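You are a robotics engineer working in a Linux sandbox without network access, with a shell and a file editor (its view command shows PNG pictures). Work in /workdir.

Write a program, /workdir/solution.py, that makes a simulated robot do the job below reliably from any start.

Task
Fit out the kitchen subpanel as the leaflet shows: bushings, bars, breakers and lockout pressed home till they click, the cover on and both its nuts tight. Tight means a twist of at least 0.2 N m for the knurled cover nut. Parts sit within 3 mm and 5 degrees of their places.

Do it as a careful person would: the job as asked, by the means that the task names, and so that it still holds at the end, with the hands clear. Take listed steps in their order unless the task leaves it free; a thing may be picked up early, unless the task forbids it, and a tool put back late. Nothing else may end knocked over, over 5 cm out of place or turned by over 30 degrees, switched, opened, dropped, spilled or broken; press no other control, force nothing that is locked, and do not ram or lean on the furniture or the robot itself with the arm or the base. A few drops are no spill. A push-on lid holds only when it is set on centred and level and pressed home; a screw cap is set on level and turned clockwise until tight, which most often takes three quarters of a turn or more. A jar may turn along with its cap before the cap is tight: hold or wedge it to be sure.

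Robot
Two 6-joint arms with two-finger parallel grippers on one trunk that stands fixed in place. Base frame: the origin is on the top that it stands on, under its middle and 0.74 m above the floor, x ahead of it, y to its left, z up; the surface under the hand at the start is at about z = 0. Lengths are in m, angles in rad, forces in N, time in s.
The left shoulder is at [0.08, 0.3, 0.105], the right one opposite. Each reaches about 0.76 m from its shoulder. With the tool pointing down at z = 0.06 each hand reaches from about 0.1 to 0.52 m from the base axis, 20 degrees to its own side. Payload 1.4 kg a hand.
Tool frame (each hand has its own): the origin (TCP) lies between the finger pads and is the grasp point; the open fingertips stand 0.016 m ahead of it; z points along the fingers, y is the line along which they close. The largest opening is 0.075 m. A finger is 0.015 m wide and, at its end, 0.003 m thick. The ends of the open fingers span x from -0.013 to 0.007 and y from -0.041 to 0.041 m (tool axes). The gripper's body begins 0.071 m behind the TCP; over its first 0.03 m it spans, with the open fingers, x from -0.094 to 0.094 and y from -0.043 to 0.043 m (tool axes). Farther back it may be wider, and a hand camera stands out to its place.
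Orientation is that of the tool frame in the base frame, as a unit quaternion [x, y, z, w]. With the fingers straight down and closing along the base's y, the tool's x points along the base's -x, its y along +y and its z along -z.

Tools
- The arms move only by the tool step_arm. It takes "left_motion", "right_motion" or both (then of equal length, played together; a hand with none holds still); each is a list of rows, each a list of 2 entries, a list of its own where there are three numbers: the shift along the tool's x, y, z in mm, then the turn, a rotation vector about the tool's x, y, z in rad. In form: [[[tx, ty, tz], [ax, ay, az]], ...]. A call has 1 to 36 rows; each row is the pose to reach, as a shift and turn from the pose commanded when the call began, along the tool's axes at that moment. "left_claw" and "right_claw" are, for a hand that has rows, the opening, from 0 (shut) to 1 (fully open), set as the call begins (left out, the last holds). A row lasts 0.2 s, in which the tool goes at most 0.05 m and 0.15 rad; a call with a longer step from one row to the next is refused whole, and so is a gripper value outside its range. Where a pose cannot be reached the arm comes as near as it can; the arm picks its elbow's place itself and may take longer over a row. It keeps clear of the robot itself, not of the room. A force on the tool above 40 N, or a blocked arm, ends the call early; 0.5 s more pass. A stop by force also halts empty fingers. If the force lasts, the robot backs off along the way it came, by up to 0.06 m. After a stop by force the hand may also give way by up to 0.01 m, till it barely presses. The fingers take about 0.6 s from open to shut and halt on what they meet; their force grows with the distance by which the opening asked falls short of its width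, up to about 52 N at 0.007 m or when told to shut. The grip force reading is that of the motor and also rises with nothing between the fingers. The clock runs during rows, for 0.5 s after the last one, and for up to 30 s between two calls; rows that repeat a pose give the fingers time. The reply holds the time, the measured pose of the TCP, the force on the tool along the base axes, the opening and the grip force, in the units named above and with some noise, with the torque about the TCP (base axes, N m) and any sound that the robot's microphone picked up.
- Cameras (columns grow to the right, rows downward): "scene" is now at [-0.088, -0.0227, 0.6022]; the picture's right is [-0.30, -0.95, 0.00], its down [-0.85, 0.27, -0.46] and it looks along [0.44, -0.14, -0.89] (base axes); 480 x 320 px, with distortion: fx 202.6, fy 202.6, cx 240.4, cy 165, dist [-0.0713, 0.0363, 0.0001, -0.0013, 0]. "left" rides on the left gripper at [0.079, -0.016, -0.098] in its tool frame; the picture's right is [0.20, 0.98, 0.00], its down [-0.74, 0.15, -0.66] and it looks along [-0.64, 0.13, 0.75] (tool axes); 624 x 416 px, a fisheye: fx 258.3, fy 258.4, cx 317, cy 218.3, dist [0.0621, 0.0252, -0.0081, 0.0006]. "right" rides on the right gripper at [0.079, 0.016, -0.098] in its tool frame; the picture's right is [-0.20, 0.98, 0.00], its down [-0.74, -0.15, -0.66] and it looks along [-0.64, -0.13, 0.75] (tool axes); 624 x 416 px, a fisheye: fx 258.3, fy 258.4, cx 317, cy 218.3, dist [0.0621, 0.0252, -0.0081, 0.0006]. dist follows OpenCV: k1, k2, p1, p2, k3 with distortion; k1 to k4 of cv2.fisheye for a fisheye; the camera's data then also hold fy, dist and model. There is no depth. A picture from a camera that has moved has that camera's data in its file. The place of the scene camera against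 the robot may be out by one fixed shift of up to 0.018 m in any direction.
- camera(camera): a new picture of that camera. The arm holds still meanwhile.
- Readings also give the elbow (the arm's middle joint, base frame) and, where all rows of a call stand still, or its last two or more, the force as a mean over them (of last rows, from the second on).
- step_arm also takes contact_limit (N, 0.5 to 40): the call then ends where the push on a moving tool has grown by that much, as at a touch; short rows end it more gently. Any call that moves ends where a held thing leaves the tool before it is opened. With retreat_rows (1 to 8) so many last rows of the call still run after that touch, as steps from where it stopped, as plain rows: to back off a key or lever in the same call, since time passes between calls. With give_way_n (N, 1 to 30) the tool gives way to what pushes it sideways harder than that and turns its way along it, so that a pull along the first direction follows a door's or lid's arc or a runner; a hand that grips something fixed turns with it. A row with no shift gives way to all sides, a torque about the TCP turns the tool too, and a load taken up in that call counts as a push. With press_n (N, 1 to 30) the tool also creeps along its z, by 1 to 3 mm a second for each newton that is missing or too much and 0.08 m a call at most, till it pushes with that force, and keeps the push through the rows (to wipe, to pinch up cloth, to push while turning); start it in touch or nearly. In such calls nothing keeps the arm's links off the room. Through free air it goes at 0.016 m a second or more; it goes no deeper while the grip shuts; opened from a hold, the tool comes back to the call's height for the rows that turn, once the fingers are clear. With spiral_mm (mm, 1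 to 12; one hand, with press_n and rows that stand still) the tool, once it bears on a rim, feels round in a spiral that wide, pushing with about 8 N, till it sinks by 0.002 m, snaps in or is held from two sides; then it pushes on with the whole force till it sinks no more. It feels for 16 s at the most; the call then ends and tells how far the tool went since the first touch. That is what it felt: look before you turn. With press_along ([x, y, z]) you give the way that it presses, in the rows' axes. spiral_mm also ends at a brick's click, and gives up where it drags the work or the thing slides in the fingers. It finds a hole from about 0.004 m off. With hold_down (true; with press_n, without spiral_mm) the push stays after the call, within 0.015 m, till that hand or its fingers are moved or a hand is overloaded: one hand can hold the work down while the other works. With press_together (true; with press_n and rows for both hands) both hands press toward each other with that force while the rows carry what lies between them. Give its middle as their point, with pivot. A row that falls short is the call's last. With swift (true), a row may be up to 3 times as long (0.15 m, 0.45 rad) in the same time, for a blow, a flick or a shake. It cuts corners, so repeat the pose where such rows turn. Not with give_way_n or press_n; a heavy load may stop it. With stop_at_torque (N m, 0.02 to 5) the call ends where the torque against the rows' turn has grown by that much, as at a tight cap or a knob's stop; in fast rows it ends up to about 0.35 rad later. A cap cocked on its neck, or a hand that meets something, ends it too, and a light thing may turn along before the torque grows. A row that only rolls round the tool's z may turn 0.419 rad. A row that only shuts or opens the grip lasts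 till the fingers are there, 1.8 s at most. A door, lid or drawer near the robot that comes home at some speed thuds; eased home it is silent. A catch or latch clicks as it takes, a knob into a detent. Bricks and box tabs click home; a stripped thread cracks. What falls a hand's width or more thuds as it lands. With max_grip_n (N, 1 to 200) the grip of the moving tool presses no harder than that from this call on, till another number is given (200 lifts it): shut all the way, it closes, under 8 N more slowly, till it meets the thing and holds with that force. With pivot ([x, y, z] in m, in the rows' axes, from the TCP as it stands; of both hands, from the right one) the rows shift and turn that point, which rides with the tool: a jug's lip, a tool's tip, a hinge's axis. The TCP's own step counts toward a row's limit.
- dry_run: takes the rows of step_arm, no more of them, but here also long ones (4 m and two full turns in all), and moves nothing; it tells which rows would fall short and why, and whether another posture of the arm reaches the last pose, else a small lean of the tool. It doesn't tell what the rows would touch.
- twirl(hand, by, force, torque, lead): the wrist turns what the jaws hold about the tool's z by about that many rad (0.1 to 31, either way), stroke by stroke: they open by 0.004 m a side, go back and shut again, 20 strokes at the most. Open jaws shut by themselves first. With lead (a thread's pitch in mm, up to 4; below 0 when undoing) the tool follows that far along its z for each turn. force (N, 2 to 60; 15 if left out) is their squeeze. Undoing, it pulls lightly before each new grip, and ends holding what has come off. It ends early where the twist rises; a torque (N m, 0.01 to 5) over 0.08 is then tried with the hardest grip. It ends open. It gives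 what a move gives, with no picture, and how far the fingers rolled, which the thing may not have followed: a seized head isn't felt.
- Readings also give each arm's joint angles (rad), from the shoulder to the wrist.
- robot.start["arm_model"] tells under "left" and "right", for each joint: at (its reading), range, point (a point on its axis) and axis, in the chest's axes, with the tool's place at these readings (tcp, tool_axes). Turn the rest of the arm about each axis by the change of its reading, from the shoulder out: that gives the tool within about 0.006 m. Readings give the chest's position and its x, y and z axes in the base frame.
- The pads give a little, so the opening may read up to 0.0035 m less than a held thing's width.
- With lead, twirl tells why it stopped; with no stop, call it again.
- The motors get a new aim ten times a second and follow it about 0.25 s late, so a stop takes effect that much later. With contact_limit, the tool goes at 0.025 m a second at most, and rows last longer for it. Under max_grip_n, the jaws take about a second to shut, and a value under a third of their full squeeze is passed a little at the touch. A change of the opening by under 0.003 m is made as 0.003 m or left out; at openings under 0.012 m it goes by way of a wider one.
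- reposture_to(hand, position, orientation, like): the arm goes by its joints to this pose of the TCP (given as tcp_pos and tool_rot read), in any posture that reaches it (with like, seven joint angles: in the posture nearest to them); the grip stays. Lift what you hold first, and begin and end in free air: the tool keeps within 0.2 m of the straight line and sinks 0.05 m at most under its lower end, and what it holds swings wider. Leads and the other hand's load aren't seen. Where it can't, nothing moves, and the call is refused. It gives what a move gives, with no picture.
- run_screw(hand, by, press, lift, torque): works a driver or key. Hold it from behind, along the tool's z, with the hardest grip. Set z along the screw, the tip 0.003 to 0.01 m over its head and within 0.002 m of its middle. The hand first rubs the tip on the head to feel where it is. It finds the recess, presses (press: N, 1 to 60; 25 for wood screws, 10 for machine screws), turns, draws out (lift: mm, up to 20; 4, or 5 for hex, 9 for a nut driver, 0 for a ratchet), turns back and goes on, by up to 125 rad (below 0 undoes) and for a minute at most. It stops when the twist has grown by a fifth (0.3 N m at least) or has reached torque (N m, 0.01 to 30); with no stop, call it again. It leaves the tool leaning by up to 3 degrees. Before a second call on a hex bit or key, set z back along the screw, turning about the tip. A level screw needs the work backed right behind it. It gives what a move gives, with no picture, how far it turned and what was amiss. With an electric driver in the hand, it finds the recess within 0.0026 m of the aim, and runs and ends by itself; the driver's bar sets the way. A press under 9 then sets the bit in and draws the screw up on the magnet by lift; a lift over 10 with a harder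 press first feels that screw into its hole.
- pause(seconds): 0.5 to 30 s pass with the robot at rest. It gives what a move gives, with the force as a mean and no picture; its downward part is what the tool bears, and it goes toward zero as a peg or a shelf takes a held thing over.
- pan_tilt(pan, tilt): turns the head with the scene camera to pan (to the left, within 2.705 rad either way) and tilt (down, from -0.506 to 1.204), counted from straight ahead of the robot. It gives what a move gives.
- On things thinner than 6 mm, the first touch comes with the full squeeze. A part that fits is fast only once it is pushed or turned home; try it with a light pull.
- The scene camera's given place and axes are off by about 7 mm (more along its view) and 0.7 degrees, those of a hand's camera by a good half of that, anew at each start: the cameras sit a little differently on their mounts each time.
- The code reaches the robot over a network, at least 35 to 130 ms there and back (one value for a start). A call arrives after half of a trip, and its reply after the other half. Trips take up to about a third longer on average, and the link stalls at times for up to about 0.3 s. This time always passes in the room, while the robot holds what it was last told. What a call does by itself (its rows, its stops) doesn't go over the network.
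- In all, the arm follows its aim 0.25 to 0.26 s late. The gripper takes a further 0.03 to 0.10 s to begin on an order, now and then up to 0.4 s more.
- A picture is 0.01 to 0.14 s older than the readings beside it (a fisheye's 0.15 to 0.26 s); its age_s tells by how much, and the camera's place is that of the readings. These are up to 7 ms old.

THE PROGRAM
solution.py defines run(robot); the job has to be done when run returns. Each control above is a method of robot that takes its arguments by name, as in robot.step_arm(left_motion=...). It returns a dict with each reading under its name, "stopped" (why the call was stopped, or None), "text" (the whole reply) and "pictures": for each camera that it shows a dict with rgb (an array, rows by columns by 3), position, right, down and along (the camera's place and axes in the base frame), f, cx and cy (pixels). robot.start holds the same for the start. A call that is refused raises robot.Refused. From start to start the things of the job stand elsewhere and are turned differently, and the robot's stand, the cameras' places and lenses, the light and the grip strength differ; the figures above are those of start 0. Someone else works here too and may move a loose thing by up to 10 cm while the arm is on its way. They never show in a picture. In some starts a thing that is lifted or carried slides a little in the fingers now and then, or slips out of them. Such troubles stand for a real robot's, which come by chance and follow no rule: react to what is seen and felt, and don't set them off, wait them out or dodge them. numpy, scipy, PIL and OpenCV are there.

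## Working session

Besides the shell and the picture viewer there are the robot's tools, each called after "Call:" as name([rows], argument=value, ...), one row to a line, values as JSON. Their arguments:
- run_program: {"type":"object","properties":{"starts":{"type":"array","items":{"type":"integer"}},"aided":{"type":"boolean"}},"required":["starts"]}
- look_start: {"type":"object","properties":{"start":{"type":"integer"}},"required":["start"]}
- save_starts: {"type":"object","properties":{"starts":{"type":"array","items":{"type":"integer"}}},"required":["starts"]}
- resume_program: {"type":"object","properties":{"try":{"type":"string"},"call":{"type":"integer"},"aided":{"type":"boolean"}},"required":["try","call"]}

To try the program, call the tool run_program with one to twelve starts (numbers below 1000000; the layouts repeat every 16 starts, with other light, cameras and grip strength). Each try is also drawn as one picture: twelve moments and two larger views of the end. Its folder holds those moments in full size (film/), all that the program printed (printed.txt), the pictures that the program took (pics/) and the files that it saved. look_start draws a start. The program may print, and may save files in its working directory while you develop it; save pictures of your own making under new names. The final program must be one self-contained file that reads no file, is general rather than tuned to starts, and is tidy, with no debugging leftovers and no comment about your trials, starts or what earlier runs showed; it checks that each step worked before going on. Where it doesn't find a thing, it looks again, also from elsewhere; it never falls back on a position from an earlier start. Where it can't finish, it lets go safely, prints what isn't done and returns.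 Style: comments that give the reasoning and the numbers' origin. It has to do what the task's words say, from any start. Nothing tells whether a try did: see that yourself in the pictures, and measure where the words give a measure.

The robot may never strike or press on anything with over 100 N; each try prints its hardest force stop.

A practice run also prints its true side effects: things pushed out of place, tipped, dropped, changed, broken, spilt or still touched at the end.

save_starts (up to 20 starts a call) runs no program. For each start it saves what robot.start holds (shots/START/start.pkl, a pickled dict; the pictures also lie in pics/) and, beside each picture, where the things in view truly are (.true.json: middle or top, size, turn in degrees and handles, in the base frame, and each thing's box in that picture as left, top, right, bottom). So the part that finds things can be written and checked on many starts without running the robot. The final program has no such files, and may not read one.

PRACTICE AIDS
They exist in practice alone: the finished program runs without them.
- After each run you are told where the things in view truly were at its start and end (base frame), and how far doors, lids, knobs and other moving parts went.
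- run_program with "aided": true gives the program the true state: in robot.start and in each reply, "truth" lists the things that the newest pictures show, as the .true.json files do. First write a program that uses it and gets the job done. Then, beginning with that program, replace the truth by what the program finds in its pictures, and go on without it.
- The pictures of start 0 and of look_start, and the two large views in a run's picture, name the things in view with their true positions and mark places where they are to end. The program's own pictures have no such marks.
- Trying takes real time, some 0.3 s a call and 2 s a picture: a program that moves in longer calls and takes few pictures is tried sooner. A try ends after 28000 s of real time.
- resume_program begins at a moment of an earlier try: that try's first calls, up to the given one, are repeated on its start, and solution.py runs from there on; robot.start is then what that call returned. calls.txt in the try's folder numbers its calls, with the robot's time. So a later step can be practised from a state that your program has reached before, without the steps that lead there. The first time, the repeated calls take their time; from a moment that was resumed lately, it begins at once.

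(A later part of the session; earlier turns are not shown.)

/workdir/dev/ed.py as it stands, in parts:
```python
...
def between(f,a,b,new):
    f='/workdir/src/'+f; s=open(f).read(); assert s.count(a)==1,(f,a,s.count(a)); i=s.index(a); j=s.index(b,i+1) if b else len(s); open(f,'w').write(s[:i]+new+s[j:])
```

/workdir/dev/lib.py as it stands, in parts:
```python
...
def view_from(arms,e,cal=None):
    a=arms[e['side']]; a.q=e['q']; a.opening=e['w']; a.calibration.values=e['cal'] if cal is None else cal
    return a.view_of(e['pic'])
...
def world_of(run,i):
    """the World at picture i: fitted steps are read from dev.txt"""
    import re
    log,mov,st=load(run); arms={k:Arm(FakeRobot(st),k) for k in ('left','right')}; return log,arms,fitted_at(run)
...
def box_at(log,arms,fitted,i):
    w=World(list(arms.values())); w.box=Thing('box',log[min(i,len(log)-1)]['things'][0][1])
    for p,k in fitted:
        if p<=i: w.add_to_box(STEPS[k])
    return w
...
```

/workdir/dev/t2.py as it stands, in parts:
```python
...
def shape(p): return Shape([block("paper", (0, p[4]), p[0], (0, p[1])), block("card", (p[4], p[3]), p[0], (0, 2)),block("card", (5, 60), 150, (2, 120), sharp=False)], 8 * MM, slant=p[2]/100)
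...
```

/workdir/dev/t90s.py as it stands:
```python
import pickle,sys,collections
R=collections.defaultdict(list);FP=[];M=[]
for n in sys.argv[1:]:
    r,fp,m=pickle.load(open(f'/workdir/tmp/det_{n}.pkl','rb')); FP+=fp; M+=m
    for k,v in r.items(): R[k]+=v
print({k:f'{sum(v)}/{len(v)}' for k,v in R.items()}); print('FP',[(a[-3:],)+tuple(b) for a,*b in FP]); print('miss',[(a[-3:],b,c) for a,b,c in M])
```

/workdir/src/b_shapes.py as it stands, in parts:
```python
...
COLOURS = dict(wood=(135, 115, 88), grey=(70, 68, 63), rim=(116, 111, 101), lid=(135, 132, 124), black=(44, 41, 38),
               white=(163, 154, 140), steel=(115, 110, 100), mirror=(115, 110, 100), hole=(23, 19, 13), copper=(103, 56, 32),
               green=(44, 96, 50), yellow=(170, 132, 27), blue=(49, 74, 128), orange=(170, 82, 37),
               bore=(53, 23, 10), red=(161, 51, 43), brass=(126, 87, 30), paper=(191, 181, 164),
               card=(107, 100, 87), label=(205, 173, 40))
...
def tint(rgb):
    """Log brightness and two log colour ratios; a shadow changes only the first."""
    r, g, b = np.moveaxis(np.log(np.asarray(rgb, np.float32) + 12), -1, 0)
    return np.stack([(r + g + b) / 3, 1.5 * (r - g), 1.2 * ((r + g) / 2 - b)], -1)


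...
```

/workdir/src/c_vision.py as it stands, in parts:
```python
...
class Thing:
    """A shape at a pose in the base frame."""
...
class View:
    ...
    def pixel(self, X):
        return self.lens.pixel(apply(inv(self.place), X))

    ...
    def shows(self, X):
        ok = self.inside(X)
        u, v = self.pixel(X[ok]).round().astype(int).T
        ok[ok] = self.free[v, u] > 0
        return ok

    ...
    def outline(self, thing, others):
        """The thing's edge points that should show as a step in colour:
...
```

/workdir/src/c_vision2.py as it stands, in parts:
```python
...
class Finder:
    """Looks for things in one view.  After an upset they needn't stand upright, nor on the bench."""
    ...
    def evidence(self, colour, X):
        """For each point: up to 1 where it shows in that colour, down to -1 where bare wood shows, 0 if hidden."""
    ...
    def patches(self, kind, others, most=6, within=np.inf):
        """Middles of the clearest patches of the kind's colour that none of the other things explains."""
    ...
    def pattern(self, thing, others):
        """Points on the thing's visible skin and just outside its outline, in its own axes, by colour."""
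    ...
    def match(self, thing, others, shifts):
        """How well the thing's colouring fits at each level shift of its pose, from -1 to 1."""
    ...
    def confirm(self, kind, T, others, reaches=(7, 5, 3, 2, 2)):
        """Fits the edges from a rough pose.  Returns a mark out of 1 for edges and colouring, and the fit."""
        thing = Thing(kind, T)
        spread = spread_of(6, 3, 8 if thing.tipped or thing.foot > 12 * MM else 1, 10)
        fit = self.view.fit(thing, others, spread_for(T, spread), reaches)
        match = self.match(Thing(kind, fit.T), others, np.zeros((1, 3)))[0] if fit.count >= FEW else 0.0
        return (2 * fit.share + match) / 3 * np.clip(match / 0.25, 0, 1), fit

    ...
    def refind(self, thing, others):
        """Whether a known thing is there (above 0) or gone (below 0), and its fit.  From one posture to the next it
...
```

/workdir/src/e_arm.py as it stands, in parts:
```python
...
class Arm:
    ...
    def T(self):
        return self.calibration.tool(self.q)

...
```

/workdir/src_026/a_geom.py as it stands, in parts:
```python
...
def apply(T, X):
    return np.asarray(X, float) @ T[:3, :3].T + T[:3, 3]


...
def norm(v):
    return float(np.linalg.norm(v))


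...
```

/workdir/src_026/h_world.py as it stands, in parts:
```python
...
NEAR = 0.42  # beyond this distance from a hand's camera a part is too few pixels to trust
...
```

```bash
cd /workdir; cat src/a_geom.py src/b_shapes.py
```

```text
import copy
import functools
import itertools
import math
import re
from collections import namedtuple

import cv2
import numpy as np
from scipy.ndimage import map_coordinates
from scipy.optimize import least_squares
from scipy.spatial.transform import Rotation

MM = 1e-3
DEG = np.pi / 180
UP = np.array([0.0, 0.0, 1.0])


# ----------------------------------------------------------------------------
# Poses: 4 x 4 matrices.  A "twist" is a shift and a rotation vector.
# ----------------------------------------------------------------------------

def rot(v):
    return cv2.Rodrigues(np.asarray(v, float).reshape(3, 1))[0]


def rotvec(R):
    return Rotation.from_matrix(R).as_rotvec()


def pose(p=(0, 0, 0), R=None):
    T = np.eye(4)
    T[:3, 3] = p
    if R is not None:
        T[:3, :3] = R
    return T


def flat(x, y, yaw=0.0, z=0.0):
    """The pose of a thing that stands upright."""
    return pose((x, y, z), rot(UP * yaw))


def inv(T):
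    return pose(-T[:3, :3].T @ T[:3, 3], T[:3, :3].T)


def apply(T, X):
    return np.asarray(X, float) @ T[:3, :3].T + T[:3, 3]


def moved(T, twist):
    """T shifted and turned along and about its own axes."""
    return T @ pose(twist[:3], rot(twist[3:]))


def twist_to(A, B):
    """The twist that moves A to B."""
    D = inv(A) @ B
    return np.r_[D[:3, 3], rotvec(D[:3, :3])]


def shifted(T, d):
    """T shifted along the outer frame's axes."""
    return pose(T[:3, 3] + d, T[:3, :3])


def raised(T, h):
    return shifted(T, UP * h)


def blend(A, B, f):
    return moved(A, f * twist_to(A, B))


def yaw_of(T):
    return np.arctan2(T[1, 0] - T[0, 1], T[0, 0] + T[1, 1])


def tilt_of(T):
    return np.arccos(np.clip(T[2, 2], -1, 1))


def wrap(a, period=2 * np.pi):
    return (a + period / 2) % period - period / 2


def unit(v):
    return v / (np.linalg.norm(v, axis=-1, keepdims=True) + 1e-12)


def norm(v):
    return float(np.linalg.norm(v))


def turn_onto(a, b):
    """The least turn that takes the direction a to b."""
    axis = np.cross(a, b)
    return rot(math.atan2(norm(axis), np.dot(a, b)) * unit(axis + (0, 1e-7, 0)))


def hand_down(yaw, lean=(0.0, 0.0)):
    """The tool's axes: fingers down, the camera looking toward `yaw`, then the
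    fingertips swung by the angle |lean| toward the level direction `lean`."""
    return rot((lean[1], -lean[0], 0)) @ rot(UP * yaw) @ np.diag([-1.0, 1.0, -1.0])


def facing(T):
    """The yaw toward which the camera of a tool at T looks."""
    return yaw_of(T @ pose(R=hand_down(0)))


class Lens:
    """Between a camera's own axes (right, down, along) and its pixels."""

    def __init__(self, pic):
        self.f = np.array([pic["f"], pic.get("fy", pic["f"])], float)
        self.c = np.array([pic["cx"], pic["cy"]], float)
        self.k = np.array(pic["dist"], float)
        self.fisheye = pic["model"] == "fisheye"
        self.size = pic["rgb"].shape[1::-1]

    def _stretch(self, t):
        k, t2 = self.k, t * t
        return 1 + t2 * (k[0] + t2 * (k[1] + t2 * (k[2] + t2 * k[3])))

    def _distort(self, xy):
        k, x, y = self.k, xy[..., 0], xy[..., 1]
        r2 = x * x + y * y
        g = 1 + r2 * (k[0] + r2 * (k[1] + r2 * k[4]))
        return np.stack([x * g + 2 * k[2] * x * y + k[3] * (r2 + 2 * x * x),
                         y * g + 2 * k[3] * x * y + k[2] * (r2 + 2 * y * y)], -1)

    def pixel(self, X):
        if not self.fisheye:
            return self._distort(X[..., :2] / np.maximum(X[..., 2:], 1e-3)) * self.f + self.c
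        r = np.hypot(X[..., 0], X[..., 1]) + 1e-12
        t = np.arctan2(r, X[..., 2])
        return X[..., :2] * (t * self._stretch(t) / r)[..., None] * self.f + self.c

    def ray(self, uv):
        d = (np.asarray(uv, float) - self.c) / self.f
        if not self.fisheye:
            xy = d
            for _ in range(12):
                xy = xy + d - self._distort(xy)
            return unit(np.concatenate([xy, np.ones_like(xy[..., :1])], -1))
        r = np.hypot(d[..., 0], d[..., 1]) + 1e-12
        t = r
        for _ in range(8):
            t = r / self._stretch(t)
        return np.concatenate([d * (np.sin(t) / r)[..., None], np.cos(t)[..., None]], -1)

    def slope(self, X):
        """d pixel / d X, n x 2 x 3."""
        uv = self.pixel(X)
        return np.stack([(self.pixel(X + 1e-6 * e) - uv) / 1e-6 for e in np.eye(3)], -1)


def camera_place(pic):
    u, _, vt = np.linalg.svd(np.array([pic["right"], pic["down"], pic["along"]], float).T)
    return pose(pic["position"], u @ vt)


# ----------------------------------------------------------------------------
# The things as blocks and upright discs.  Sizes are in mm, measured from many
# hand-camera pictures of the parts.  Each thing's origin is the middle of its
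# foot, and its axes are those of the box once it is fitted: x to the back,
# y to the left.
# ----------------------------------------------------------------------------

# How the hand cameras show an upward face of each material (sRGB).
COLOURS = dict(wood=(135, 115, 88), grey=(70, 68, 63), rim=(116, 111, 101), lid=(135, 132, 124), black=(44, 41, 38),
               white=(163, 154, 140), steel=(115, 110, 100), mirror=(115, 110, 100), hole=(23, 19, 13), copper=(103, 56, 32),
               green=(44, 96, 50), yellow=(170, 132, 27), blue=(49, 74, 128), orange=(170, 82, 37),
               bore=(53, 23, 10), red=(161, 51, 43), brass=(126, 87, 30), paper=(191, 181, 164),
               card=(107, 100, 87), label=(205, 173, 40))
# The light comes from above: upright faces are this much darker, in logs, but for those that the bench lights up.
SHADE, LIT_SIDES = 0.4, dict(white=0.12, green=0.12, rim=0.0)


def tint(rgb):
    """Log brightness and two log colour ratios; a shadow changes only the first."""
    r, g, b = np.moveaxis(np.log(np.asarray(rgb, np.float32) + 12), -1, 0)
    return np.stack([(r + g + b) / 3, 1.5 * (r - g), 1.2 * ((r + g) / 2 - b)], -1)


Solid = namedtuple("Solid", "round colour lo hi sharp")  # sharp: its edges show well enough to fit


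def block(colour, x, y, z, sharp=True):
    """x, y and z are ranges; one number h stands for -h to h."""
    lo, hi = np.array([sorted(r) if np.ndim(r) else (-r, r) for r in (x, y, z)], float).T * MM
    return Solid(False, colour, lo, hi, sharp)


def disc(colour, x, y, r, z, sharp=True):
    return block(colour, (x - r, x + r), (y - r, y + r), z, sharp)._replace(round=True)


def frame(colour, x, y, wall, z, sharp=True):
    """Four walls inside the ranges x and y."""
    return [block(colour, (x[0], x[0] + wall), y, z, sharp), block(colour, (x[1] - wall, x[1]), y, z, sharp),
            block(colour, x, (y[0], y[0] + wall), z, sharp), block(colour, x, (y[1] - wall, y[1]), z, sharp)]


class Shape:
    """Solids, with points along their edges to look for in a picture.
    With `slant`, the whole leans back by that much x for each z."""

    def __init__(self, solids, spacing=2.5 * MM, slant=0.0):
        self.solids = solids
        self.lean, self.unlean = (np.eye(3) + np.outer(UP, (s, 0, 0)) for s in (slant, -slant))
        self.round, self.shiny = np.array([s.round for s in solids]), np.array([s.colour == "mirror" for s in solids])
        self.lo, self.hi = np.array([s.lo for s in solids]), np.array([s.hi for s in solids])
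        self.tint = tint([COLOURS[s.colour] for s in solids])
        self.shade = np.outer([LIT_SIDES.get(s.colour, SHADE) for s in solids], (1, 0, 0))
        lo, hi = (self.lo @ self.lean).min(0), (self.hi @ self.lean).max(0)
        self.middle, self.half, self.radius = (lo + hi) / 2, (hi - lo) / 2, norm(hi - lo) / 2
        # Points along one straight edge err alike, so each of a long edge's counts less.
        rows = [(P, D, np.full(len(P), k), np.full(len(P), 0.6 if s.round else min(1, 2 / len(P) ** 0.5)), faces)
                for k, s in enumerate(solids) for P, D, faces in self._edges_of(s, spacing)]
        P, D, K, weight, faces = (np.concatenate(column) for column in zip(*rows))
        sharp = np.array([s.sharp for s in solids])[K]
        self.points = P @ self.lean
        self.fixed_edges = (self.points[sharp], unit(D @ self.lean)[sharp], K[sharp], weight[sharp])
        self.faces = faces[sharp] @ self.unlean.T

    @staticmethod
    def _edges_of(s, spacing):
        """Each edge's points, directions, and the normals of the two faces that meet in it."""
        size, middle = s.hi - s.lo, (s.lo + s.hi) / 2
        printed = size[2] < 0.5 * MM
        if s.round:
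            a = np.linspace(0, 2 * np.pi, max(16, int(4 * size[0] / spacing)), endpoint=False)
            out, along = np.c_[np.cos(a), np.sin(a), 0 * a], np.c_[-np.sin(a), np.cos(a), 0 * a]
            for end in (1,) if printed else (-1, 1):
                yield middle + (out + end * UP) * size / 2, along, np.stack([out, 0 * out + end * UP], 1)
            return
        for axis in range(3):
            length, along = size[axis] - 2 * MM, np.eye(3)[axis]  # corners are blurred: keep 1 mm from them
            n = int(length / spacing * (1.7 if length < 13 * MM else 1))
            for signs in itertools.product((-1, 1), (1,) if printed else (-1, 1)) if n > 0 else ():
                corner, steps = np.insert(signs, axis, 0), ((np.arange(n) + 0.5) / n - 0.5) * length
                yield (middle + corner * size / 2 + np.outer(steps, along), np.tile(along, (n, 1)),
                       np.tile(np.delete(np.diag(corner), axis, 0), (n, 1, 1)))

    def edges(self, eye):
        """Points, their directions, solids and weights on the edges that face the eye, the discs' outlines included."""
        front = np.einsum("nfk,nk->nf", self.faces, eye - self.fixed_edges[0]).max(1) > 0
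        parts = [[column[front] for column in self.fixed_edges]]
        for k, s in enumerate(self.solids):
            if s.round and s.sharp and s.hi[2] - s.lo[2] > 4 * MM:
                middle, r = (s.lo + s.hi)[:2] / 2, (s.hi[0] - s.lo[0]) / 2
                v = eye[:2] - middle
                z = s.lo[2] + (s.hi[2] - s.lo[2]) * np.array([0.2, 0.4, 0.6, 0.8])
                for a in np.arctan2(v[1], v[0]) + np.array([-1, 1]) * np.arccos(r / max(r, norm(v))):
                    xy = middle + r * np.array([np.cos(a), np.sin(a)])
                    parts.append((np.c_[np.tile(xy, (4, 1)), z], np.tile(UP, (4, 1)), np.full(4, k), np.ones(4)))
        return [np.concatenate(column) for column in zip(*parts)]

    def cast(self, eye, rays):
        """Where rays first hit: the distance, the solid and the axis of the face."""
        eye, rays = eye @ self.unlean, rays @ self.unlean + 1e-12
        best, solid, face = np.full(len(rays), np.inf), np.zeros(len(rays), int), np.zeros(len(rays), int)
        per = np.ascontiguousarray(1 / rays.T)
        level = (rays[:, :2] ** 2).sum(1)
        for k, s in enumerate(self.solids):
            a, b = (s.lo - eye)[:, None] * per, (s.hi - eye)[:, None] * per
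            near, far = np.minimum(a, b), np.maximum(a, b)
            if s.round:
                c, r = ((s.lo + s.hi) / 2 - eye)[:2], (s.hi[0] - s.lo[0]) / 2
                ahead = rays[:, :2] @ c
                square = ahead ** 2 - level * (c @ c - r * r)
                root = np.sqrt(np.maximum(square, 0))
                near[:2], far[:2] = np.where(square > 0, (ahead - root) / level, np.inf), (ahead + root) / level
            t = near.max(0)
            hit = (t < far.min(0)) & (t > 0) & (t < best)
            best[hit], solid[hit], face[hit] = t[hit], k, near[:, hit].argmax(0)
        return best, solid, face

    def distance(self, points):
        """From each point to the nearest solid; below zero inside one."""
        out = np.abs((points @ self.unlean)[:, None] - (self.lo + self.hi) / 2)
        over = out - (self.hi - self.lo) / 2
        if self.round.any():
            rim = np.hypot(out[:, self.round, 0], out[:, self.round, 1]) - (self.hi - self.lo)[self.round, 0] / 2
            over[:, self.round, 0], over[:, self.round, 1] = rim, -1.0
        over[..., 0] /= norm(self.lean[2])
        return (np.linalg.norm(np.maximum(over, 0), axis=2) + np.minimum(over.max(2), 0)).min(1)


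FLOOR, RIM, STUD_TOP = 16.0, 62.0, 76.0
HOLES = [(-68.0, y) for y in (90.0, 30.0, -30.0, -90.0)]
HOLDERS = dict(neutral=(-30.0, 52.0), ground=(-30.0, -52.0))
STUDS = [(-30.0, 119.0), (-30.0, -119.0)]
RAIL_X, RAIL_FLOOR, PITCH = 45.0, 19.5, 28.0


def box_solids():
    solids = [block("grey", 98, 133, (14, FLOOR), sharp=False)] + frame("rim", (-100, 100), (-135, 135), 3, (13, RIM))
    solids += frame("grey", (-97, 97), (-132, 132), 0.05, (FLOOR, RIM - 0.05), sharp=False)  # the walls are dark inside
    solids += [block("wood", x, 159, (0, 12), sharp=False) for x in ((-46, -17), (57, 86))]
    solids += [disc("hole", x, y, 11.1, (FLOOR, FLOOR + 0.05)) for x, y in HOLES]
    for colour, (x, y) in zip(("white", "green"), HOLDERS.values()):
        solids += frame(colour, (x - 11.2, x + 11.2), (y - 44.2, y + 44.2), 4, (FLOOR, 25))
        solids += [block(colour, (x - 10, x + 10), (y - 43, y + 43), (FLOOR, 17), sharp=False)]
    for x, y in STUDS:
        solids += [disc("grey", x, y, 6.6, (FLOOR, RIM)), disc("white", x, y, 3, (RIM, STUD_TOP))]
    solids += [block("black", (2, 88), 112, (FLOOR, RAIL_FLOOR), sharp=False),
               block("black", (2, 6), 116.5, (FLOOR, 31)), block("black", (84, 88), 116.5, (FLOOR, 31), sharp=False),
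               block("copper", (47, 69.4), 106.4, (RAIL_FLOOR, RAIL_FLOOR + 0.3))]
    solids += [block("black", (3, 87), (k * PITCH - 1, k * PITCH + 1), (FLOOR, 27)) for k in (-4, -3, -2, -1, 0, 1, 2, 4)]
    return solids


def breaker_solids(body, top, half, handle, screws):
    return [block(body, 37.8, half, (0, 40)), block(top, 23, half, (40, 56)),
            block("black", (-14.1, -5.8), handle, (56, 67))] + [disc("steel", -30.5, y, 4.3, (40, 40.4)) for y in screws]


def bar_solids(colour):
    return [block(colour, 7, 40, (0, 12.3)), block("mirror", 5.2, 37.8, (12.3, 21.6))]


SHAPES = {kind: Shape(solids) for kind, solids in dict(
    bushing=[disc("orange", 0, 0, 9.7, (0, 10.5)), disc("orange", 0, 0, 15, (10.5, 21.3)),
             disc("bore", 0, 0, 7.7, (21.3, 21.35), sharp=False), disc("bore", 0, 0, 7.7, (-0.05, 0), sharp=False)],
    neutral=bar_solids("white"), ground=bar_solids("green"),
    main=breaker_solids("black", "black", 26.3, 19.5, (-14, 14)),
    yellow=breaker_solids("black", "yellow", 12.4, 5.7, (0,)),
    blue=breaker_solids("black", "blue", 12.4, 5.7, (0,)),
    white=breaker_solids("white", "white", 12.4, 5.7, (0,)),
    cover=[block("lid", (-105, 20), 140, (0, 3)), block("lid", (69.4, 105), 140, (0, 3)),
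           block("lid", (20, 69.4), (112.4, 140), (0, 3)), block("lid", (20, 69.4), (-140, -112.4), (0, 3)),
           block("black", (-19.7, -6.5), 34.3, (3, 30)), block("label", (-81.7, -53.9), 40, (3, 3.1)),
           block("white", (73.7, 83.2), 110, (3, 3.1))] + [disc("hole", x, y, 3.8, (3, 3.05)) for x, y in STUDS],
    nut=[disc("brass", 0, 0, 12.5, (0, 13.7)), disc("bore", 0, 0, 3.3, (13.7, 13.75))],
    lockout=[block("red", 8, 23.4, (0, 20))]).items()}
SHAPES["box"] = Shape(box_solids(), 4 * MM)
# The leaflet stands on a plate, its origin in the middle of its lower edge, with a prop behind it.
SHAPES["leaflet"] = Shape([block("paper", (0, 3), 210, (0, 259)), block("card", (3, 190), 210, (0, 2)),
                           block("card", (3, 90), 160, (2, 130), sharp=False)], 8 * MM, slant=0.52)
# The robot's own feet: the head's mast, and each arm's plate and pedestal.
SHAPES["mast"] = Shape([disc("grey", -30, 0, 55, (0, 600), sharp=False)])
SHAPES["pedestal"] = Shape([block("black", 34, 102, (0, 5), sharp=False), disc("black", 0, 0, 38, (0, 150), sharp=False)])
# The room that a parked arm takes, from its shoulder along its swing.
SHAPES["parked arm"] = Shape([block("black", (-60, 300), 65, (120, 480), sharp=False), disc("black", 20, 0, 45, (60, 120), sharp=False)])

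# The ways in which a part can lie: the direction of its own that then points up, and how many times it has
# to be turned over from there.  A bushing on its side may also rest on its spigot, tilted by 27 degrees.
RESTS = dict(bushing=[((1, 0, 0), 1), ((0.89, 0, 0.45), 1), ((0, 0, -1), 2)], nut=[((1, 0, 0), 1)], cover=[],
             lockout=[((1, 0, 0), 1), ((0, 1, 0), 1), ((0, 0, -1), 2)],
             **dict.fromkeys(("neutral", "ground"), [((1, 0, 0), 1), ((0, 0, -1), 2)]),
             **dict.fromkeys(("main", "yellow", "blue", "white"), [(up, 1) for up in ((0, 1, 0), (0, -1, 0), (1, 0, 0), (-1, 0, 0))]))
RESTS = {kind: [((0, 0, 1), 0)] + rests for kind, rests in RESTS.items()}


def laid(kind, R):
    """The pose of a part that is turned like that and touches the bench, with its middle over the origin."""
    return pose(-(R @ SHAPES[kind].middle) * (1, 1, 0) - UP * (SHAPES[kind].points @ R[2]).min(), R)
```

```bash
cd /workdir; cat src/c_vision.py; cat dev/header.txt
```

```text
# ----------------------------------------------------------------------------
# Seeing: a shape is laid over a picture and moved until its edges lie on the
# picture's edges.  That gives its pose against the camera to a few tenths of a
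# millimetre, whatever the arm's readings are worth.
# ----------------------------------------------------------------------------

class Thing:
    """A shape at a pose in the base frame."""

    def __init__(self, kind, T, shape=None):
        self.kind, self.T, self.shape = kind, T, shape or SHAPES[kind]
        self.seen_in = None  # the view that its pose comes from
        self.facing = 0.0    # how much better it has fitted this way round than turned about
        self.shunned = []    # poses of the hand from which it wasn't seen or wasn't got
        self.unsure = False  # it may have fallen over, so each look tries all the ways to lie
        self.by_box = None   # its pose in the box's axes, if it can only be seen from elsewhere

    def at(self, T):
        return Thing(self.kind, T, self.shape)

    @property
    def middle(self):
        return apply(self.T, self.shape.middle)

    @property
    def foot(self):
        return apply(self.T, self.shape.points)[:, 2].min()

    @property
    def tipped(self):
        return tilt_of(self.T) > 5 * DEG

    def distance(self, points):
        return self.shape.distance(apply(inv(self.T), points))


# share: how many of the edge points that should show were found; count: how many should show.
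Fit = namedtuple("Fit", "T information share count")
Trace = namedtuple("Trace", "depth thing solid tint")


class View:
    """A picture, where its camera is believed to be, and which pixels the hand leaves free."""

    def __init__(self, pic, place):
        self.lens, self.place = Lens(pic), place
        self.rgb = pic["rgb"].astype(np.float32)
        self.light = tint(cv2.GaussianBlur(self.rgb, (0, 0), 0.8))[..., 0]
        self.free = np.ones(self.rgb.shape[:2], np.uint8)
        if self.lens.fisheye:  # its picture is a disc as wide as the frame
            self.free = cv2.circle(0 * self.free, self.lens.c.round().astype(int), self.lens.size[0] // 2 - 6, 1, -1)

    def pixel(self, X):
        return self.lens.pixel(apply(inv(self.place), X))

    def rays(self, uv):
        return self.lens.ray(uv) @ self.place[:3, :3].T

    def hide(self, points, rim=2):
        """Marks what a convex body with these points hides."""
        hull = cv2.convexHull(self.pixel(points).round().astype(np.int32))
        cv2.fillConvexPoly(self.free, hull, 0)
        cv2.polylines(self.free, [hull], True, 0, 2 * rim)

    def inside(self, X):
        X = apply(inv(self.place), X)
        uv = self.lens.pixel(X)
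        return (X[:, 2] > 0.3 * np.linalg.norm(X, axis=1)) & (uv > 2).all(1) & (uv < np.subtract(self.lens.size, 3)).all(1)

    def shows(self, X):
        ok = self.inside(X)
        u, v = self.pixel(X[ok]).round().astype(int).T
        ok[ok] = self.free[v, u] > 0
        return ok

    def trace(self, things, uv):
        """What the pixels should show if the things stood on the bare bench."""
        rays, eye, n = self.rays(uv), self.place[:3, 3], len(uv)
        out = Trace(np.full(n, np.inf), np.full(n, -1), np.zeros(n, int), np.tile(tint(COLOURS["wood"]), (n, 1)))
        for i, thing in enumerate(things):
            to = thing.middle - eye
            near = np.flatnonzero(to @ to - np.maximum(rays @ to, 0) ** 2 < thing.shape.radius ** 2)
            if len(near):
                depth, solid, face = thing.shape.cast(apply(inv(thing.T), eye), rays[near] @ thing.T[:3, :3])
                first = depth < out.depth[near]
                near, solid, top = near[first], solid[first], np.abs(thing.T[2, :3]).argmax()
                out.depth[near], out.thing[near], out.solid[near] = depth[first], i, solid
                out.tint[near] = thing.shape.tint[solid] - thing.shape.shade[solid] * (face[first, None] != top)
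        return out

    def normals(self, X, D):
        """The pixels of edge points, the normals of their edges, and how broadside the edges are seen."""
        uv = self.pixel(X)
        along = (self.pixel(X + 1e-4 * D) - uv) / 1e-4
        broad = np.linalg.norm(along, axis=1) * np.linalg.norm(X - self.place[:3, 3], axis=1) / self.lens.f[0]
        return uv, unit(along)[:, ::-1] * (-1, 1), broad

    def outline(self, thing, others):
        """The thing's edge points that should show as a step in colour:
        points, normals in the picture, the steps, and weights."""
        eye = self.place[:3, 3]
        edges = thing.shape.edges(apply(inv(thing.T), eye))
        shown = self.shows(apply(thing.T, edges[0]))
        P, D, K, weight = (column[shown] for column in edges)
        X = apply(thing.T, P)
        uv, N, broad = self.normals(X, D @ thing.T[:3, :3].T)
        hits = self.trace([thing] + others, np.vstack([uv + s * N for s in (-0.3, 0.3, -1.6, 1.6)]))
        depth, which, solid, colour = (a.reshape(4, len(P), *a.shape[1:]) for a in hits)
        own = (which[:2] == 0) & (solid[:2] == K)
        hidden = ~own & (depth[:2] < np.linalg.norm(X - eye, axis=1) - 3 * MM)
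        # The lens blurs edges that lie close together into one step, of which this edge must make a fair part.
        own_step, step = colour[1] - colour[0], colour[3] - colour[2]
        alone = np.linalg.norm(step - own_step, axis=1) < 0.5 * np.linalg.norm(step, axis=1)
        # A mere change of shade carries a gleam and shifts with the light.
        mere_shade = np.abs(own_step[:, 1:]).max(1) + np.maximum(np.abs(own_step[:, 0]) - SHADE, 0) < 1e-3
        ok = own.any(0) & ~hidden.any(0) & (broad > 0.3) & (np.linalg.norm(step, axis=1) > 0.17) \
            & (alone | ~mere_shade & ((own_step * step).sum(1) > 0.35 * (step ** 2).sum(1)))
        # Bare metal mirrors the room, so only the picture can tell on which side of its edge it is brighter.
        shiny = thing.shape.shiny[K] & ok
        if shiny.any():
            before, after = (map_coordinates(self.light, (uv + s * N)[shiny].T[::-1], order=1, mode="nearest") for s in (-2, 2))
            step[shiny, 0] = after - before
            step[shiny] = unit(step[shiny] + 1e-6) * np.maximum(np.linalg.norm(step[shiny], axis=1, keepdims=True), 0.25)
        return P[ok], N[ok], step[ok], (weight * np.minimum(1, broad) * np.where(alone & (shiny | ~mere_shade), 1, 0.3))[ok]

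    def find_edges(self, uv, N, step, reach):
        """Along each normal: how far off the expected step in colour lies, and how clear it is."""
        s = np.arange(-reach - 1.5, reach + 1.6, 0.5)
        profile = 0
        for aside in (-1, 0, 1):
            at = (uv[:, None] + s[:, None] * N[:, None] + aside * (N[:, None, ::-1] * (1, -1))).astype(np.float32)
            profile = profile + cv2.remap(self.rgb, at, None, cv2.INTER_CUBIC, borderMode=cv2.BORDER_REPLICATE) / 3
        colour, s, i = tint(np.maximum(profile, 0)), s[2:-2], np.arange(len(uv))
        # The lens spreads an edge so that about 0.45 of a sure step lies within two pixels.
        rise = np.einsum("nsc,nc->ns", colour[:, 4:] - colour[:, :-4], step / (0.45 * (step ** 2).sum(1) + 1e-9)[:, None])
        peak = np.pad((rise[:, 1:-1] >= rise[:, :-2]) & (rise[:, 1:-1] > rise[:, 2:]), ((0, 0), (1, 1)))
        score = peak * np.clip(rise, 0, 1) * np.exp(-0.5 * (s / reach) ** 2)
        j = score.argmax(1)
        # In logs the peak leans to the dark side, so the edge is placed by the plain values.
        across = profile[i, np.minimum(j + 5, len(s) + 3)] - profile[i, np.maximum(j - 1, 0)]
        plain = np.einsum("nsc,nc->ns", profile[:, 4:] - profile[:, :-4], across)
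        mass = np.maximum(plain - 0.5 * plain[i, j, None], 0) * (np.abs(s - s[j, None]) <= 1.6)
        found = (score[i, j] > 0.12) & (mass.sum(1) > 0)
        return (mass * s).sum(1) / (mass.sum(1) + 1e-9), found * np.clip(rise[i, j], 0, 1)

    def adjust(self, T, spread, outline, reaches):
        """Moves the pose T, known to within `spread` (a twist of sigmas), onto the picture's edges,
        seeking them within ever fewer pixels."""
        start, prior = T, np.diag(np.asarray(spread, float) ** -2.0)
        fit = Fit(T, np.zeros((6, 6)), 0.0, 0)
        for reach in reaches:
            P, N, step, weight = outline(T)
            if len(P) < 10:
                return Fit(T, np.zeros((6, 6)), 0.0, len(P))
            local = inv(self.place) @ T
            X = apply(local, P)
            off, clear = self.find_edges(self.lens.pixel(X), N, step, reach)
            A = np.einsum("na,nak->nk", N, self.lens.slope(X)) @ local[:3, :3]
            J, d = np.c_[A, np.cross(P, A)], np.zeros(6)
            # An edge is good to half a pixel, but neighbours err alike: count 60 points at most.
            trust, weight = weight, weight * clear * min(1, 60 / weight.sum()) / 0.5 ** 2
            for scale in reach * np.array([1.0, 0.6, 0.4, 0.3, 0.3]):
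                w = weight / (1 + ((off - J @ d) / scale) ** 2) ** 2
                information = (J.T * w) @ J
                d = np.linalg.solve(information + prior, J.T @ (w * off) + prior @ twist_to(T, start))
            T = moved(T, d)
            fit = Fit(T, information, float(np.average((np.abs(off - J @ d) < 0.9) & (clear > 0.25), weights=trust)), len(P))
        return fit

    def fit(self, thing, others, spread, reaches=(6, 4, 2.5, 2)):
        """The steps at a bar's end are a few mm apart and easily taken for one another, so a bar gets several starts."""
        shifts = np.array([0, -3.5, 3.5, -7, 7] if thing.kind in BARS else [0]) * MM
        fits = [self.adjust(thing.T @ pose((0, y, 0)), spread, lambda T: self.outline(thing.at(T), others), reaches) for y in shifts]
        return max(fits, key=lambda fit: fit.share - 0.025 * (twist_to(thing.T, fit.T)[1] / spread[1]) ** 2)

    def edges_on(self, thing, others):
        """Like `outline`, but the edges that this very picture shows on the thing, screws and print included."""
        root = np.sqrt(cv2.GaussianBlur(self.rgb, (0, 0), 0.8) + 12)  # in roots the grain is the same everywhere
        gy, gx = np.gradient(root, axis=(0, 1))
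        strength = np.sqrt((gx * gx + gy * gy).sum(2))
        around = copy.copy(self)
        around.free = np.ones_like(self.free)
        around.hide(apply(thing.T, thing.shape.points), 5)
        v, u = np.nonzero((strength > 0.16) & (self.free > around.free))
        turn = np.arctan2(2 * (gx * gy).sum(2), (gx * gx - gy * gy).sum(2))[v, u] / 2
        uv, N = np.c_[u, v].astype(float), np.c_[np.cos(turn), np.sin(turn)]

        def beside(image, s):
            return map_coordinates(image, (uv + s * N).T[::-1], order=1, mode="nearest")

        ridge = strength[v, u] > np.maximum(beside(strength, -1), beside(strength, 1))
        uv, N = uv[ridge], N[ridge]
        step = np.stack([beside(channel, 2) - beside(channel, -2) for channel in np.moveaxis(tint(root ** 2 - 12), 2, 0)], 1)
        off, clear = self.find_edges(uv, N, step, 1.5)
        uv = uv + off[:, None] * N
        sides = [self.trace([thing] + others, uv + s * N) for s in (-2.5, 0, 2.5)]
        depth = np.min([np.where(side.thing == 0, side.depth, np.inf) for side in sides], 0)
        ok = np.isfinite(depth) & (clear > 0.5) & (np.abs(off) < 1)
        P = apply(inv(thing.T), self.place[:3, 3] + self.rays(uv[ok]) * depth[ok, None])
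        return P, N[ok], step[ok], np.minimum(1, np.linalg.norm(step[ok], axis=1) / 0.3)


def spread_of(shift, height, tilt, turn):
    """Sigmas of a pose, from mm and degrees."""
    return np.array([shift * MM, shift * MM, height * MM, tilt * DEG, tilt * DEG, turn * DEG])


def spread_for(T, spread):
    """Sigmas along and about the outer axes, as sigmas in T's own."""
    return np.sqrt(np.kron(np.eye(2), T[:3, :3].T) ** 2 @ spread ** 2)
"""Fits out the kitchen subpanel in the leaflet's order.

The arms' readings are degrees off, so nothing is done by them alone.  The hand cameras fit a model of
each part and of the box to the edges in their pictures; the box calibrates the arms, and the last
millimetres are felt.  The right hand does the fitting, and the left hands over what it can't reach.
A part counts as done only when its catch was heard, or it is seen in its place and its nut resists.
"""
```

```bash
cd /workdir/dev; cat > t91.py <<'EOF'
from lib import *
# for known ground bars: stats of the fit at the true pose, tint of the skin, patch level
import glob
rows=[]
for run in sys.argv[2:]:
    log,arms,fitted=world_of(run,0)
    idx=[i for i,e in enumerate(log[:-1]) if e['name'] in('survey','pick') and not e['held'] and e['things']][::3]
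    for i in idx:
        e=log[i]; v=view_from(arms,e); w=box_at(log,arms,fitted,i); things=[w.box]+[Thing(k,T) for k,T in log[i+1]['things'][1:]]
        if log[i+1]['held']: things+=[Thing(k,T) for k,T in e['things'] if k==log[i+1]['held'][0] and not any(norm(T[:3,3]-t.T[:3,3])<0.02 for t in things)]
        eye=v.place[:3,3]; kind=sys.argv[1]; f=None
        for t in things:
            if t.kind!=kind: continue
            others=[o for o in things if o is not t]
            n=len(v.outline(t,others)[0]); full=v.shows(apply(t.T,t.shape.points)).mean()
            if n>=60 and full>0.9 and norm(t.middle-eye)<0.34:
                f=f or Finder(v)
                s,fit=f.refind(t,others); mark,fit=f.confirm(kind,fit.T,others)
                th=Thing(kind,fit.T); skin,ring=f.pattern(th,others); m=f.match(th,others,np.zeros((1,3)))[0]
                out=''
                for c,P in sorted(skin.items()):
                    uv=v.pixel(apply(th.T,P)).round().astype(int); T=f.tint[uv[:,1],uv[:,0]]
                    out+=' %s n%d ev%.2f t%s'%(c,len(P),f.evidence(c,apply(th.T,P)[None]).mean(),np.median(T,0).round(2))
                P=f.patches(kind,others,within=NEAR); hit=any(norm((p-th.middle)[:2])<0.045 for p in P)
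                print(run[-3:],i,'d%.2f sh%.2f n%d m%.2f mark%.2f patch%d'%(norm(t.middle-eye),fit.share,fit.count,m,mark,hit),out)
print({c:tint(COLOURS[c]).round(2) for c in('green','mirror','wood','white','black')})
EOF
python t91.py ground 026_start20{0,1,2,3,4,5,6,7,8,9} 026_start21{0,1}
```

```text
200 10 d0.33 sh0.92 n165 m0.45 mark0.76 patch1  green n76 ev0.47 t[ 3.8  -0.74  0.32] mirror n85 ev0.42 t[4.43 0.07 0.22]
200 16 d0.29 sh0.98 n162 m0.63 mark0.86 patch1  green n75 ev0.75 t[ 4.21 -1.03  0.3 ] mirror n98 ev0.43 t[4.64 0.06 0.2 ]
200 48 d0.18 sh0.87 n162 m0.46 mark0.73 patch1  green n67 ev0.32 t[ 4.11 -0.65  0.33] mirror n126 ev0.67 t[4.67 0.04 0.13]
200 60 d0.16 sh0.94 n130 m0.38 mark0.75 patch1  green n40 ev0.07 t[ 4.22 -0.58  0.33] mirror n120 ev0.73 t[4.4  0.03 0.12]
200 76 d0.22 sh0.90 n126 m0.21 mark0.56 patch0  green n40 ev-0.29 t[ 4.37 -0.22  0.3 ] mirror n129 ev0.76 t[4.77 0.02 0.1 ]
201 56 d0.16 sh0.87 n162 m0.51 mark0.75 patch1  green n51 ev0.34 t[ 4.15 -0.68  0.34] mirror n134 ev0.72 t[4.39 0.04 0.12]
202 12 d0.27 sh0.90 n141 m0.29 mark0.70 patch1  green n33 ev0.05 t[ 4.34 -0.52  0.38] mirror n77 ev0.62 t[4.82 0.06 0.16]
202 58 d0.16 sh0.92 n133 m0.40 mark0.75 patch1  green n43 ev0.08 t[ 4.16 -0.61  0.36] mirror n126 ev0.77 t[4.49 0.05 0.13]
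203 11 d0.33 sh0.97 n165 m0.38 mark0.77 patch1  green n74 ev0.44 t[ 3.94 -0.73  0.32] mirror n84 ev0.25 t[4.41 0.1  0.23]
203 41 d0.21 sh0.76 n162 m0.21 mark0.48 patch0  green n43 ev-0.30 t[ 4.27 -0.1   0.26] mirror n109 ev0.85 t[4.7  0.06 0.12]
203 47 d0.16 sh0.92 n161 m0.41 mark0.75 patch1  green n47 ev0.05 t[ 4.24 -0.46  0.29] mirror n129 ev0.83 t[4.49 0.05 0.1 ]
204 19 d0.23 sh0.89 n163 m0.36 mark0.71 patch1  green n36 ev0.12 t[ 4.25 -0.53  0.34] mirror n85 ev0.68 t[4.91 0.03 0.1 ]
204 59 d0.22 sh0.90 n127 m0.34 mark0.71 patch1  green n44 ev0.01 t[ 4.34 -0.49  0.32] mirror n123 ev0.73 t[4.66 0.03 0.12]
204 65 d0.16 sh0.92 n163 m0.40 mark0.75 patch1  green n45 ev0.10 t[ 4.28 -0.54  0.33] mirror n131 ev0.75 t[4.38 0.04 0.14]
205 14 d0.30 sh0.97 n163 m0.52 mark0.82 patch1  green n70 ev0.53 t[ 4.18 -0.8   0.32] mirror n104 ev0.51 t[4.67 0.04 0.17]
205 52 d0.21 sh0.90 n132 m0.22 mark0.59 patch0  green n46 ev-0.22 t[ 4.43 -0.25  0.3 ] mirror n126 ev0.75 t[4.63 0.04 0.11]
206 45 d0.27 sh1.00 n162 m0.04 mark0.12 patch0  green n81 ev-0.09 t[ 4.   -0.39  0.43] mirror n111 ev0.27 t[4.58 0.08 0.22]
206 53 d0.16 sh0.93 n132 m0.26 mark0.71 patch0  green n43 ev-0.12 t[ 4.22 -0.5   0.37] mirror n126 ev0.71 t[4.52 0.06 0.17]
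206 78 d0.20 sh0.85 n127 m0.15 mark0.38 patch0  green n45 ev-0.34 t[ 4.31 -0.25  0.4 ] mirror n128 ev0.73 t[4.94 0.07 0.16]
207 10 d0.27 sh0.90 n161 m0.39 mark0.73 patch1  green n81 ev0.32 t[ 3.81 -0.73  0.34] mirror n112 ev0.50 t[4.53 0.08 0.18]
207 49 d0.21 sh0.91 n127 m0.34 mark0.72 patch1  green n49 ev-0.04 t[ 4.4  -0.45  0.32] mirror n139 ev0.80 t[4.79 0.04 0.12]
207 55 d0.16 sh0.90 n137 m0.32 mark0.71 patch0  green n46 ev-0.09 t[ 4.1  -0.38  0.32] mirror n131 ev0.81 t[4.45 0.06 0.12]
208 35 d0.27 sh0.92 n175 m0.18 mark0.50 patch0  green n75 ev-0.06 t[ 4.   -0.27  0.35] mirror n124 ev0.56 t[4.6  0.05 0.16]
208 43 d0.21 sh0.79 n155 m0.36 mark0.65 patch1  green n62 ev0.07 t[ 4.39 -0.55  0.34] mirror n155 ev0.72 t[4.82 0.05 0.13]
208 49 d0.16 sh0.93 n131 m0.24 mark0.67 patch0  green n42 ev-0.25 t[ 3.88 -0.3   0.36] mirror n122 ev0.81 t[4.31 0.05 0.12]
210 13 d0.29 sh0.96 n163 m0.43 mark0.78 patch1  green n111 ev0.50 t[ 4.16 -0.84  0.36] mirror n159 ev0.31 t[4.71 0.07 0.22]
210 46 d0.16 sh0.87 n161 m0.40 mark0.72 patch0  green n103 ev0.35 t[ 3.99 -0.7   0.37] mirror n167 ev0.49 t[4.6  0.06 0.17]
210 56 d0.19 sh0.84 n161 m0.41 mark0.70 patch1  green n83 ev0.29 t[ 4.17 -0.67  0.35] mirror n157 ev0.61 t[4.74 0.05 0.14]
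210 71 d0.17 sh0.91 n177 m0.28 mark0.70 patch0  green n42 ev-0.16 t[ 4.15 -0.36  0.36] mirror n127 ev0.78 t[4.54 0.04 0.12]
{'green': array([ 4.28, -0.99,  0.27], dtype=float32), 'mirror': array([4.79, 0.06, 0.13], dtype=float32), 'wood': array([4.81, 0.22, 0.37], dtype=float32), 'white': array([5.1 , 0.08, 0.14], dtype=float32), 'black': array([3.97, 0.08, 0.1 ], dtype=float32)}
```

```bash
cd /workdir/dev; cat > /tmp/p1.py <<'EOF'
from ed import *
between('c_vision2.py','''        if colour not in self.maps:
            level, a, b = tint(COLOURS[colour])''','''        return self.maps[colour]

    def evidence''','''        def like(rgb):
            level, a, b = tint(rgb)
            strength = math.hypot(a, b)
            light, x, y = np.moveaxis(self.tint, -1, 0)
            # Darker white would be grey; the lockout's hollow is in deep shade.
            darkest = level - dict(white=0.3, paper=0.3, red=1.5).get(colour, 0.6)
            # Bare metal and a fallen breaker's side mirror the lamps.
            brightest = level + (0.75 if colour == "mirror" or colour == "black" and self.upset else 0.3)
            off = ((light - np.clip(light, darkest, brightest)) / 0.12) ** 2 \\
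                + (((a * x + b * y) / strength - strength) / (0.05 + 0.19 * strength)) ** 2 \\
                + ((a * y - b * x) / strength / (0.05 + 0.06 * strength)) ** 2
            return np.float32(1 / (1 + (off / 3) ** 2))

        if colour not in self.maps:
            # From above, the ground bar's green is a rim under 2 mm wide, which the lens blends with the wood beside it.
            blends = (0, 0.2, 0.35, 0.45) if colour == "green" else (0,)
            self.maps[colour] = np.max([like(np.average([COLOURS[colour], COLOURS["wood"]], 0, (1 - f, f))) for f in blends], 0)
''')
EOF
cat ed.py; PYTHONPATH=. python /tmp/p1.py; sed -n '/def likeness/,/def evidence/p' ../src/c_vision2.py; cat lib.py | head -30
```

```text
def sub(f,a,b,n=1):
    f='/workdir/src/'+f; s=open(f).read(); assert s.count(a)>=1,(f,a); assert n==0 or s.count(a)==n,(f,a,s.count(a)); open(f,'w').write(s.replace(a,b))
def between(f,a,b,new):
    f='/workdir/src/'+f; s=open(f).read(); assert s.count(a)==1,(f,a,s.count(a)); i=s.index(a); j=s.index(b,i+1) if b else len(s); open(f,'w').write(s[:i]+new+s[j:])
    def likeness(self, colour):
        """From 0 to 1 for each pixel: how well it passes for that material, lit or in shade.
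        Saturation changes with the light far more than hue does."""
        def like(rgb):
            level, a, b = tint(rgb)
            strength = math.hypot(a, b)
            light, x, y = np.moveaxis(self.tint, -1, 0)
            # Darker white would be grey; the lockout's hollow is in deep shade.
            darkest = level - dict(white=0.3, paper=0.3, red=1.5).get(colour, 0.6)
            # Bare metal and a fallen breaker's side mirror the lamps.
            brightest = level + (0.75 if colour == "mirror" or colour == "black" and self.upset else 0.3)
            off = ((light - np.clip(light, darkest, brightest)) / 0.12) ** 2 \
                + (((a * x + b * y) / strength - strength) / (0.05 + 0.19 * strength)) ** 2 \
                + ((a * y - b * x) / strength / (0.05 + 0.06 * strength)) ** 2
            return np.float32(1 / (1 + (off / 3) ** 2))

        if colour not in self.maps:
            # From above, the ground bar's green is a rim under 2 mm wide, which the lens blends with the wood beside it.
            blends = (0, 0.2, 0.35, 0.45) if colour == "green" else (0,)
            self.maps[colour] = np.max([like(np.average([COLOURS[colour], COLOURS["wood"]], 0, (1 - f, f))) for f in blends], 0)
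        return self.maps[colour]

    def evidence(self, colour, X):
import os,sys,pickle,json,glob,time
os.environ['OMP_NUM_THREADS']='1'; os.environ['OPENBLAS_NUM_THREADS']='1'
for _f in sorted(glob.glob('/workdir/src/*.py')): exec(compile(open(_f).read(),_f,'exec'))
np.set_printoptions(suppress=True,linewidth=190,precision=3)
TW=np.array([1000]*3+[1/DEG]*3)
NAME={'subpanel cover':'cover','cable bushing':'bushing','white neutral bar':'neutral','green ground bar':'ground','wide main breaker':'main','yellow topped breaker':'yellow','blue topped breaker':'blue','white topped breaker':'white','knurled cover nut':'nut'}
def start(s): return pickle.load(open(f'/workdir/shots/{s}/start.pkl','rb'))
def truth(s):
    th={}
    for c in ('scene','left','right'):
        for t in json.load(open(f'/workdir/shots/{s%16}/pics/000_{c}.true.json'))['things']:
            if t['name'] in NAME: th[(NAME[t['name']],tuple(t['centre']))]=t['yaw']+90
    return [Thing(k[0],flat(k[1][0],k[1][1],v*DEG)) for k,v in th.items()]
def draw(view,things,sc=2,gamma=0.75,pts=()):
    im=cv2.resize(view.rgb[...,::-1],None,fx=sc,fy=sc,interpolation=cv2.INTER_CUBIC); im=np.clip((np.maximum(im,0)/255.)**gamma*270,0,255).astype(np.uint8)
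    for t in things:
        P=view.outline(t,[o for o in things if o is not t])[0]
        for u in view.pixel(apply(t.T,P)): cv2.circle(im,tuple(((u+0.5)*sc-0.5).round().astype(int)),1 if sc>3 else 0,(255,0,255),-1)
    for u in pts: cv2.circle(im,tuple(((u+0.5)*sc-0.5).round().astype(int)),1 if sc>3 else 0,(0,255,255),-1)
    return np.ascontiguousarray(im[::-1,::-1] if view.lens.fisheye else im)
def tile(ims,cols,out='/workdir/tmp/a.png',names=None):
    ims=[np.ascontiguousarray(i) for i in ims]
    for i,n in zip(ims,names or []): cv2.putText(i,str(n),(4,14),0,0.5,(0,255,255),1)
    h=max(i.shape[0] for i in ims); w=max(i.shape[1] for i in ims)
    ims=[cv2.copyMakeBorder(i,0,h-i.shape[0],0,w-i.shape[1],0) for i in ims]
    while len(ims)%cols: ims.append(np.zeros_like(ims[0]))
    cv2.imwrite(out,np.vstack([np.hstack(ims[i:i+cols]) for i in range(0,len(ims),cols)]))
class FakeRobot:
    def __init__(self,st): self.start=st
def dev_picture(*a): pass
```

```bash
cd /workdir/dev; (python t90.py a 026_start20{0,1,2,3,4} 026_start209 & python t90.py b 026_start20{5,6,7,8} 026_start21{0,1}; wait; python t90s.py a b); python t91.py ground 026_start20{0,3,5,6,8} | cut -c1-60
```

```text
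{'bushing': '75/75', 'yellow': '93/93', 'blue': '58/59', 'nut': '52/52', 'ground': '29/29', 'white': '16/16', 'neutral': '16/17', 'lockout': '28/28', 'main': '12/14', 'cover': '5/5'}
FP [('209', 13, 'neutral', [0.12, -0.38, 0.01])]
miss [('200', 37, 'blue'), ('201', 34, 'main'), ('202', 37, 'main'), ('206', 45, 'neutral')]
200 10 d0.33 sh0.92 n165 m0.69 mark0.84 patch1  green n76 ev
200 16 d0.29 sh0.98 n162 m0.74 mark0.90 patch1  green n75 ev
200 48 d0.18 sh0.87 n162 m0.78 mark0.84 patch1  green n67 ev
200 60 d0.16 sh0.94 n130 m0.66 mark0.85 patch1  green n40 ev
200 76 d0.22 sh0.90 n126 m0.62 mark0.81 patch1  green n40 ev
203 11 d0.33 sh0.97 n165 m0.61 mark0.85 patch1  green n74 ev
203 41 d0.21 sh0.76 n162 m0.51 mark0.68 patch1  green n43 ev
203 47 d0.16 sh0.92 n161 m0.66 mark0.83 patch1  green n47 ev
205 14 d0.30 sh0.97 n163 m0.75 mark0.90 patch1  green n70 ev
205 52 d0.21 sh0.90 n132 m0.63 mark0.81 patch1  green n46 ev
206 45 d0.27 sh1.00 n162 m0.50 mark0.83 patch1  green n81 ev
206 53 d0.16 sh0.93 n132 m0.64 mark0.84 patch1  green n43 ev
206 78 d0.20 sh0.85 n127 m0.57 mark0.76 patch1  green n45 ev
208 35 d0.27 sh0.92 n175 m0.57 mark0.80 patch0  green n75 ev
208 43 d0.21 sh0.79 n155 m0.79 mark0.79 patch1  green n62 ev
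208 49 d0.16 sh0.93 n131 m0.51 mark0.79 patch1  green n42 ev
{'green': array([ 4.28, -0.99,  0.27], dtype=float32), 'mirr
```

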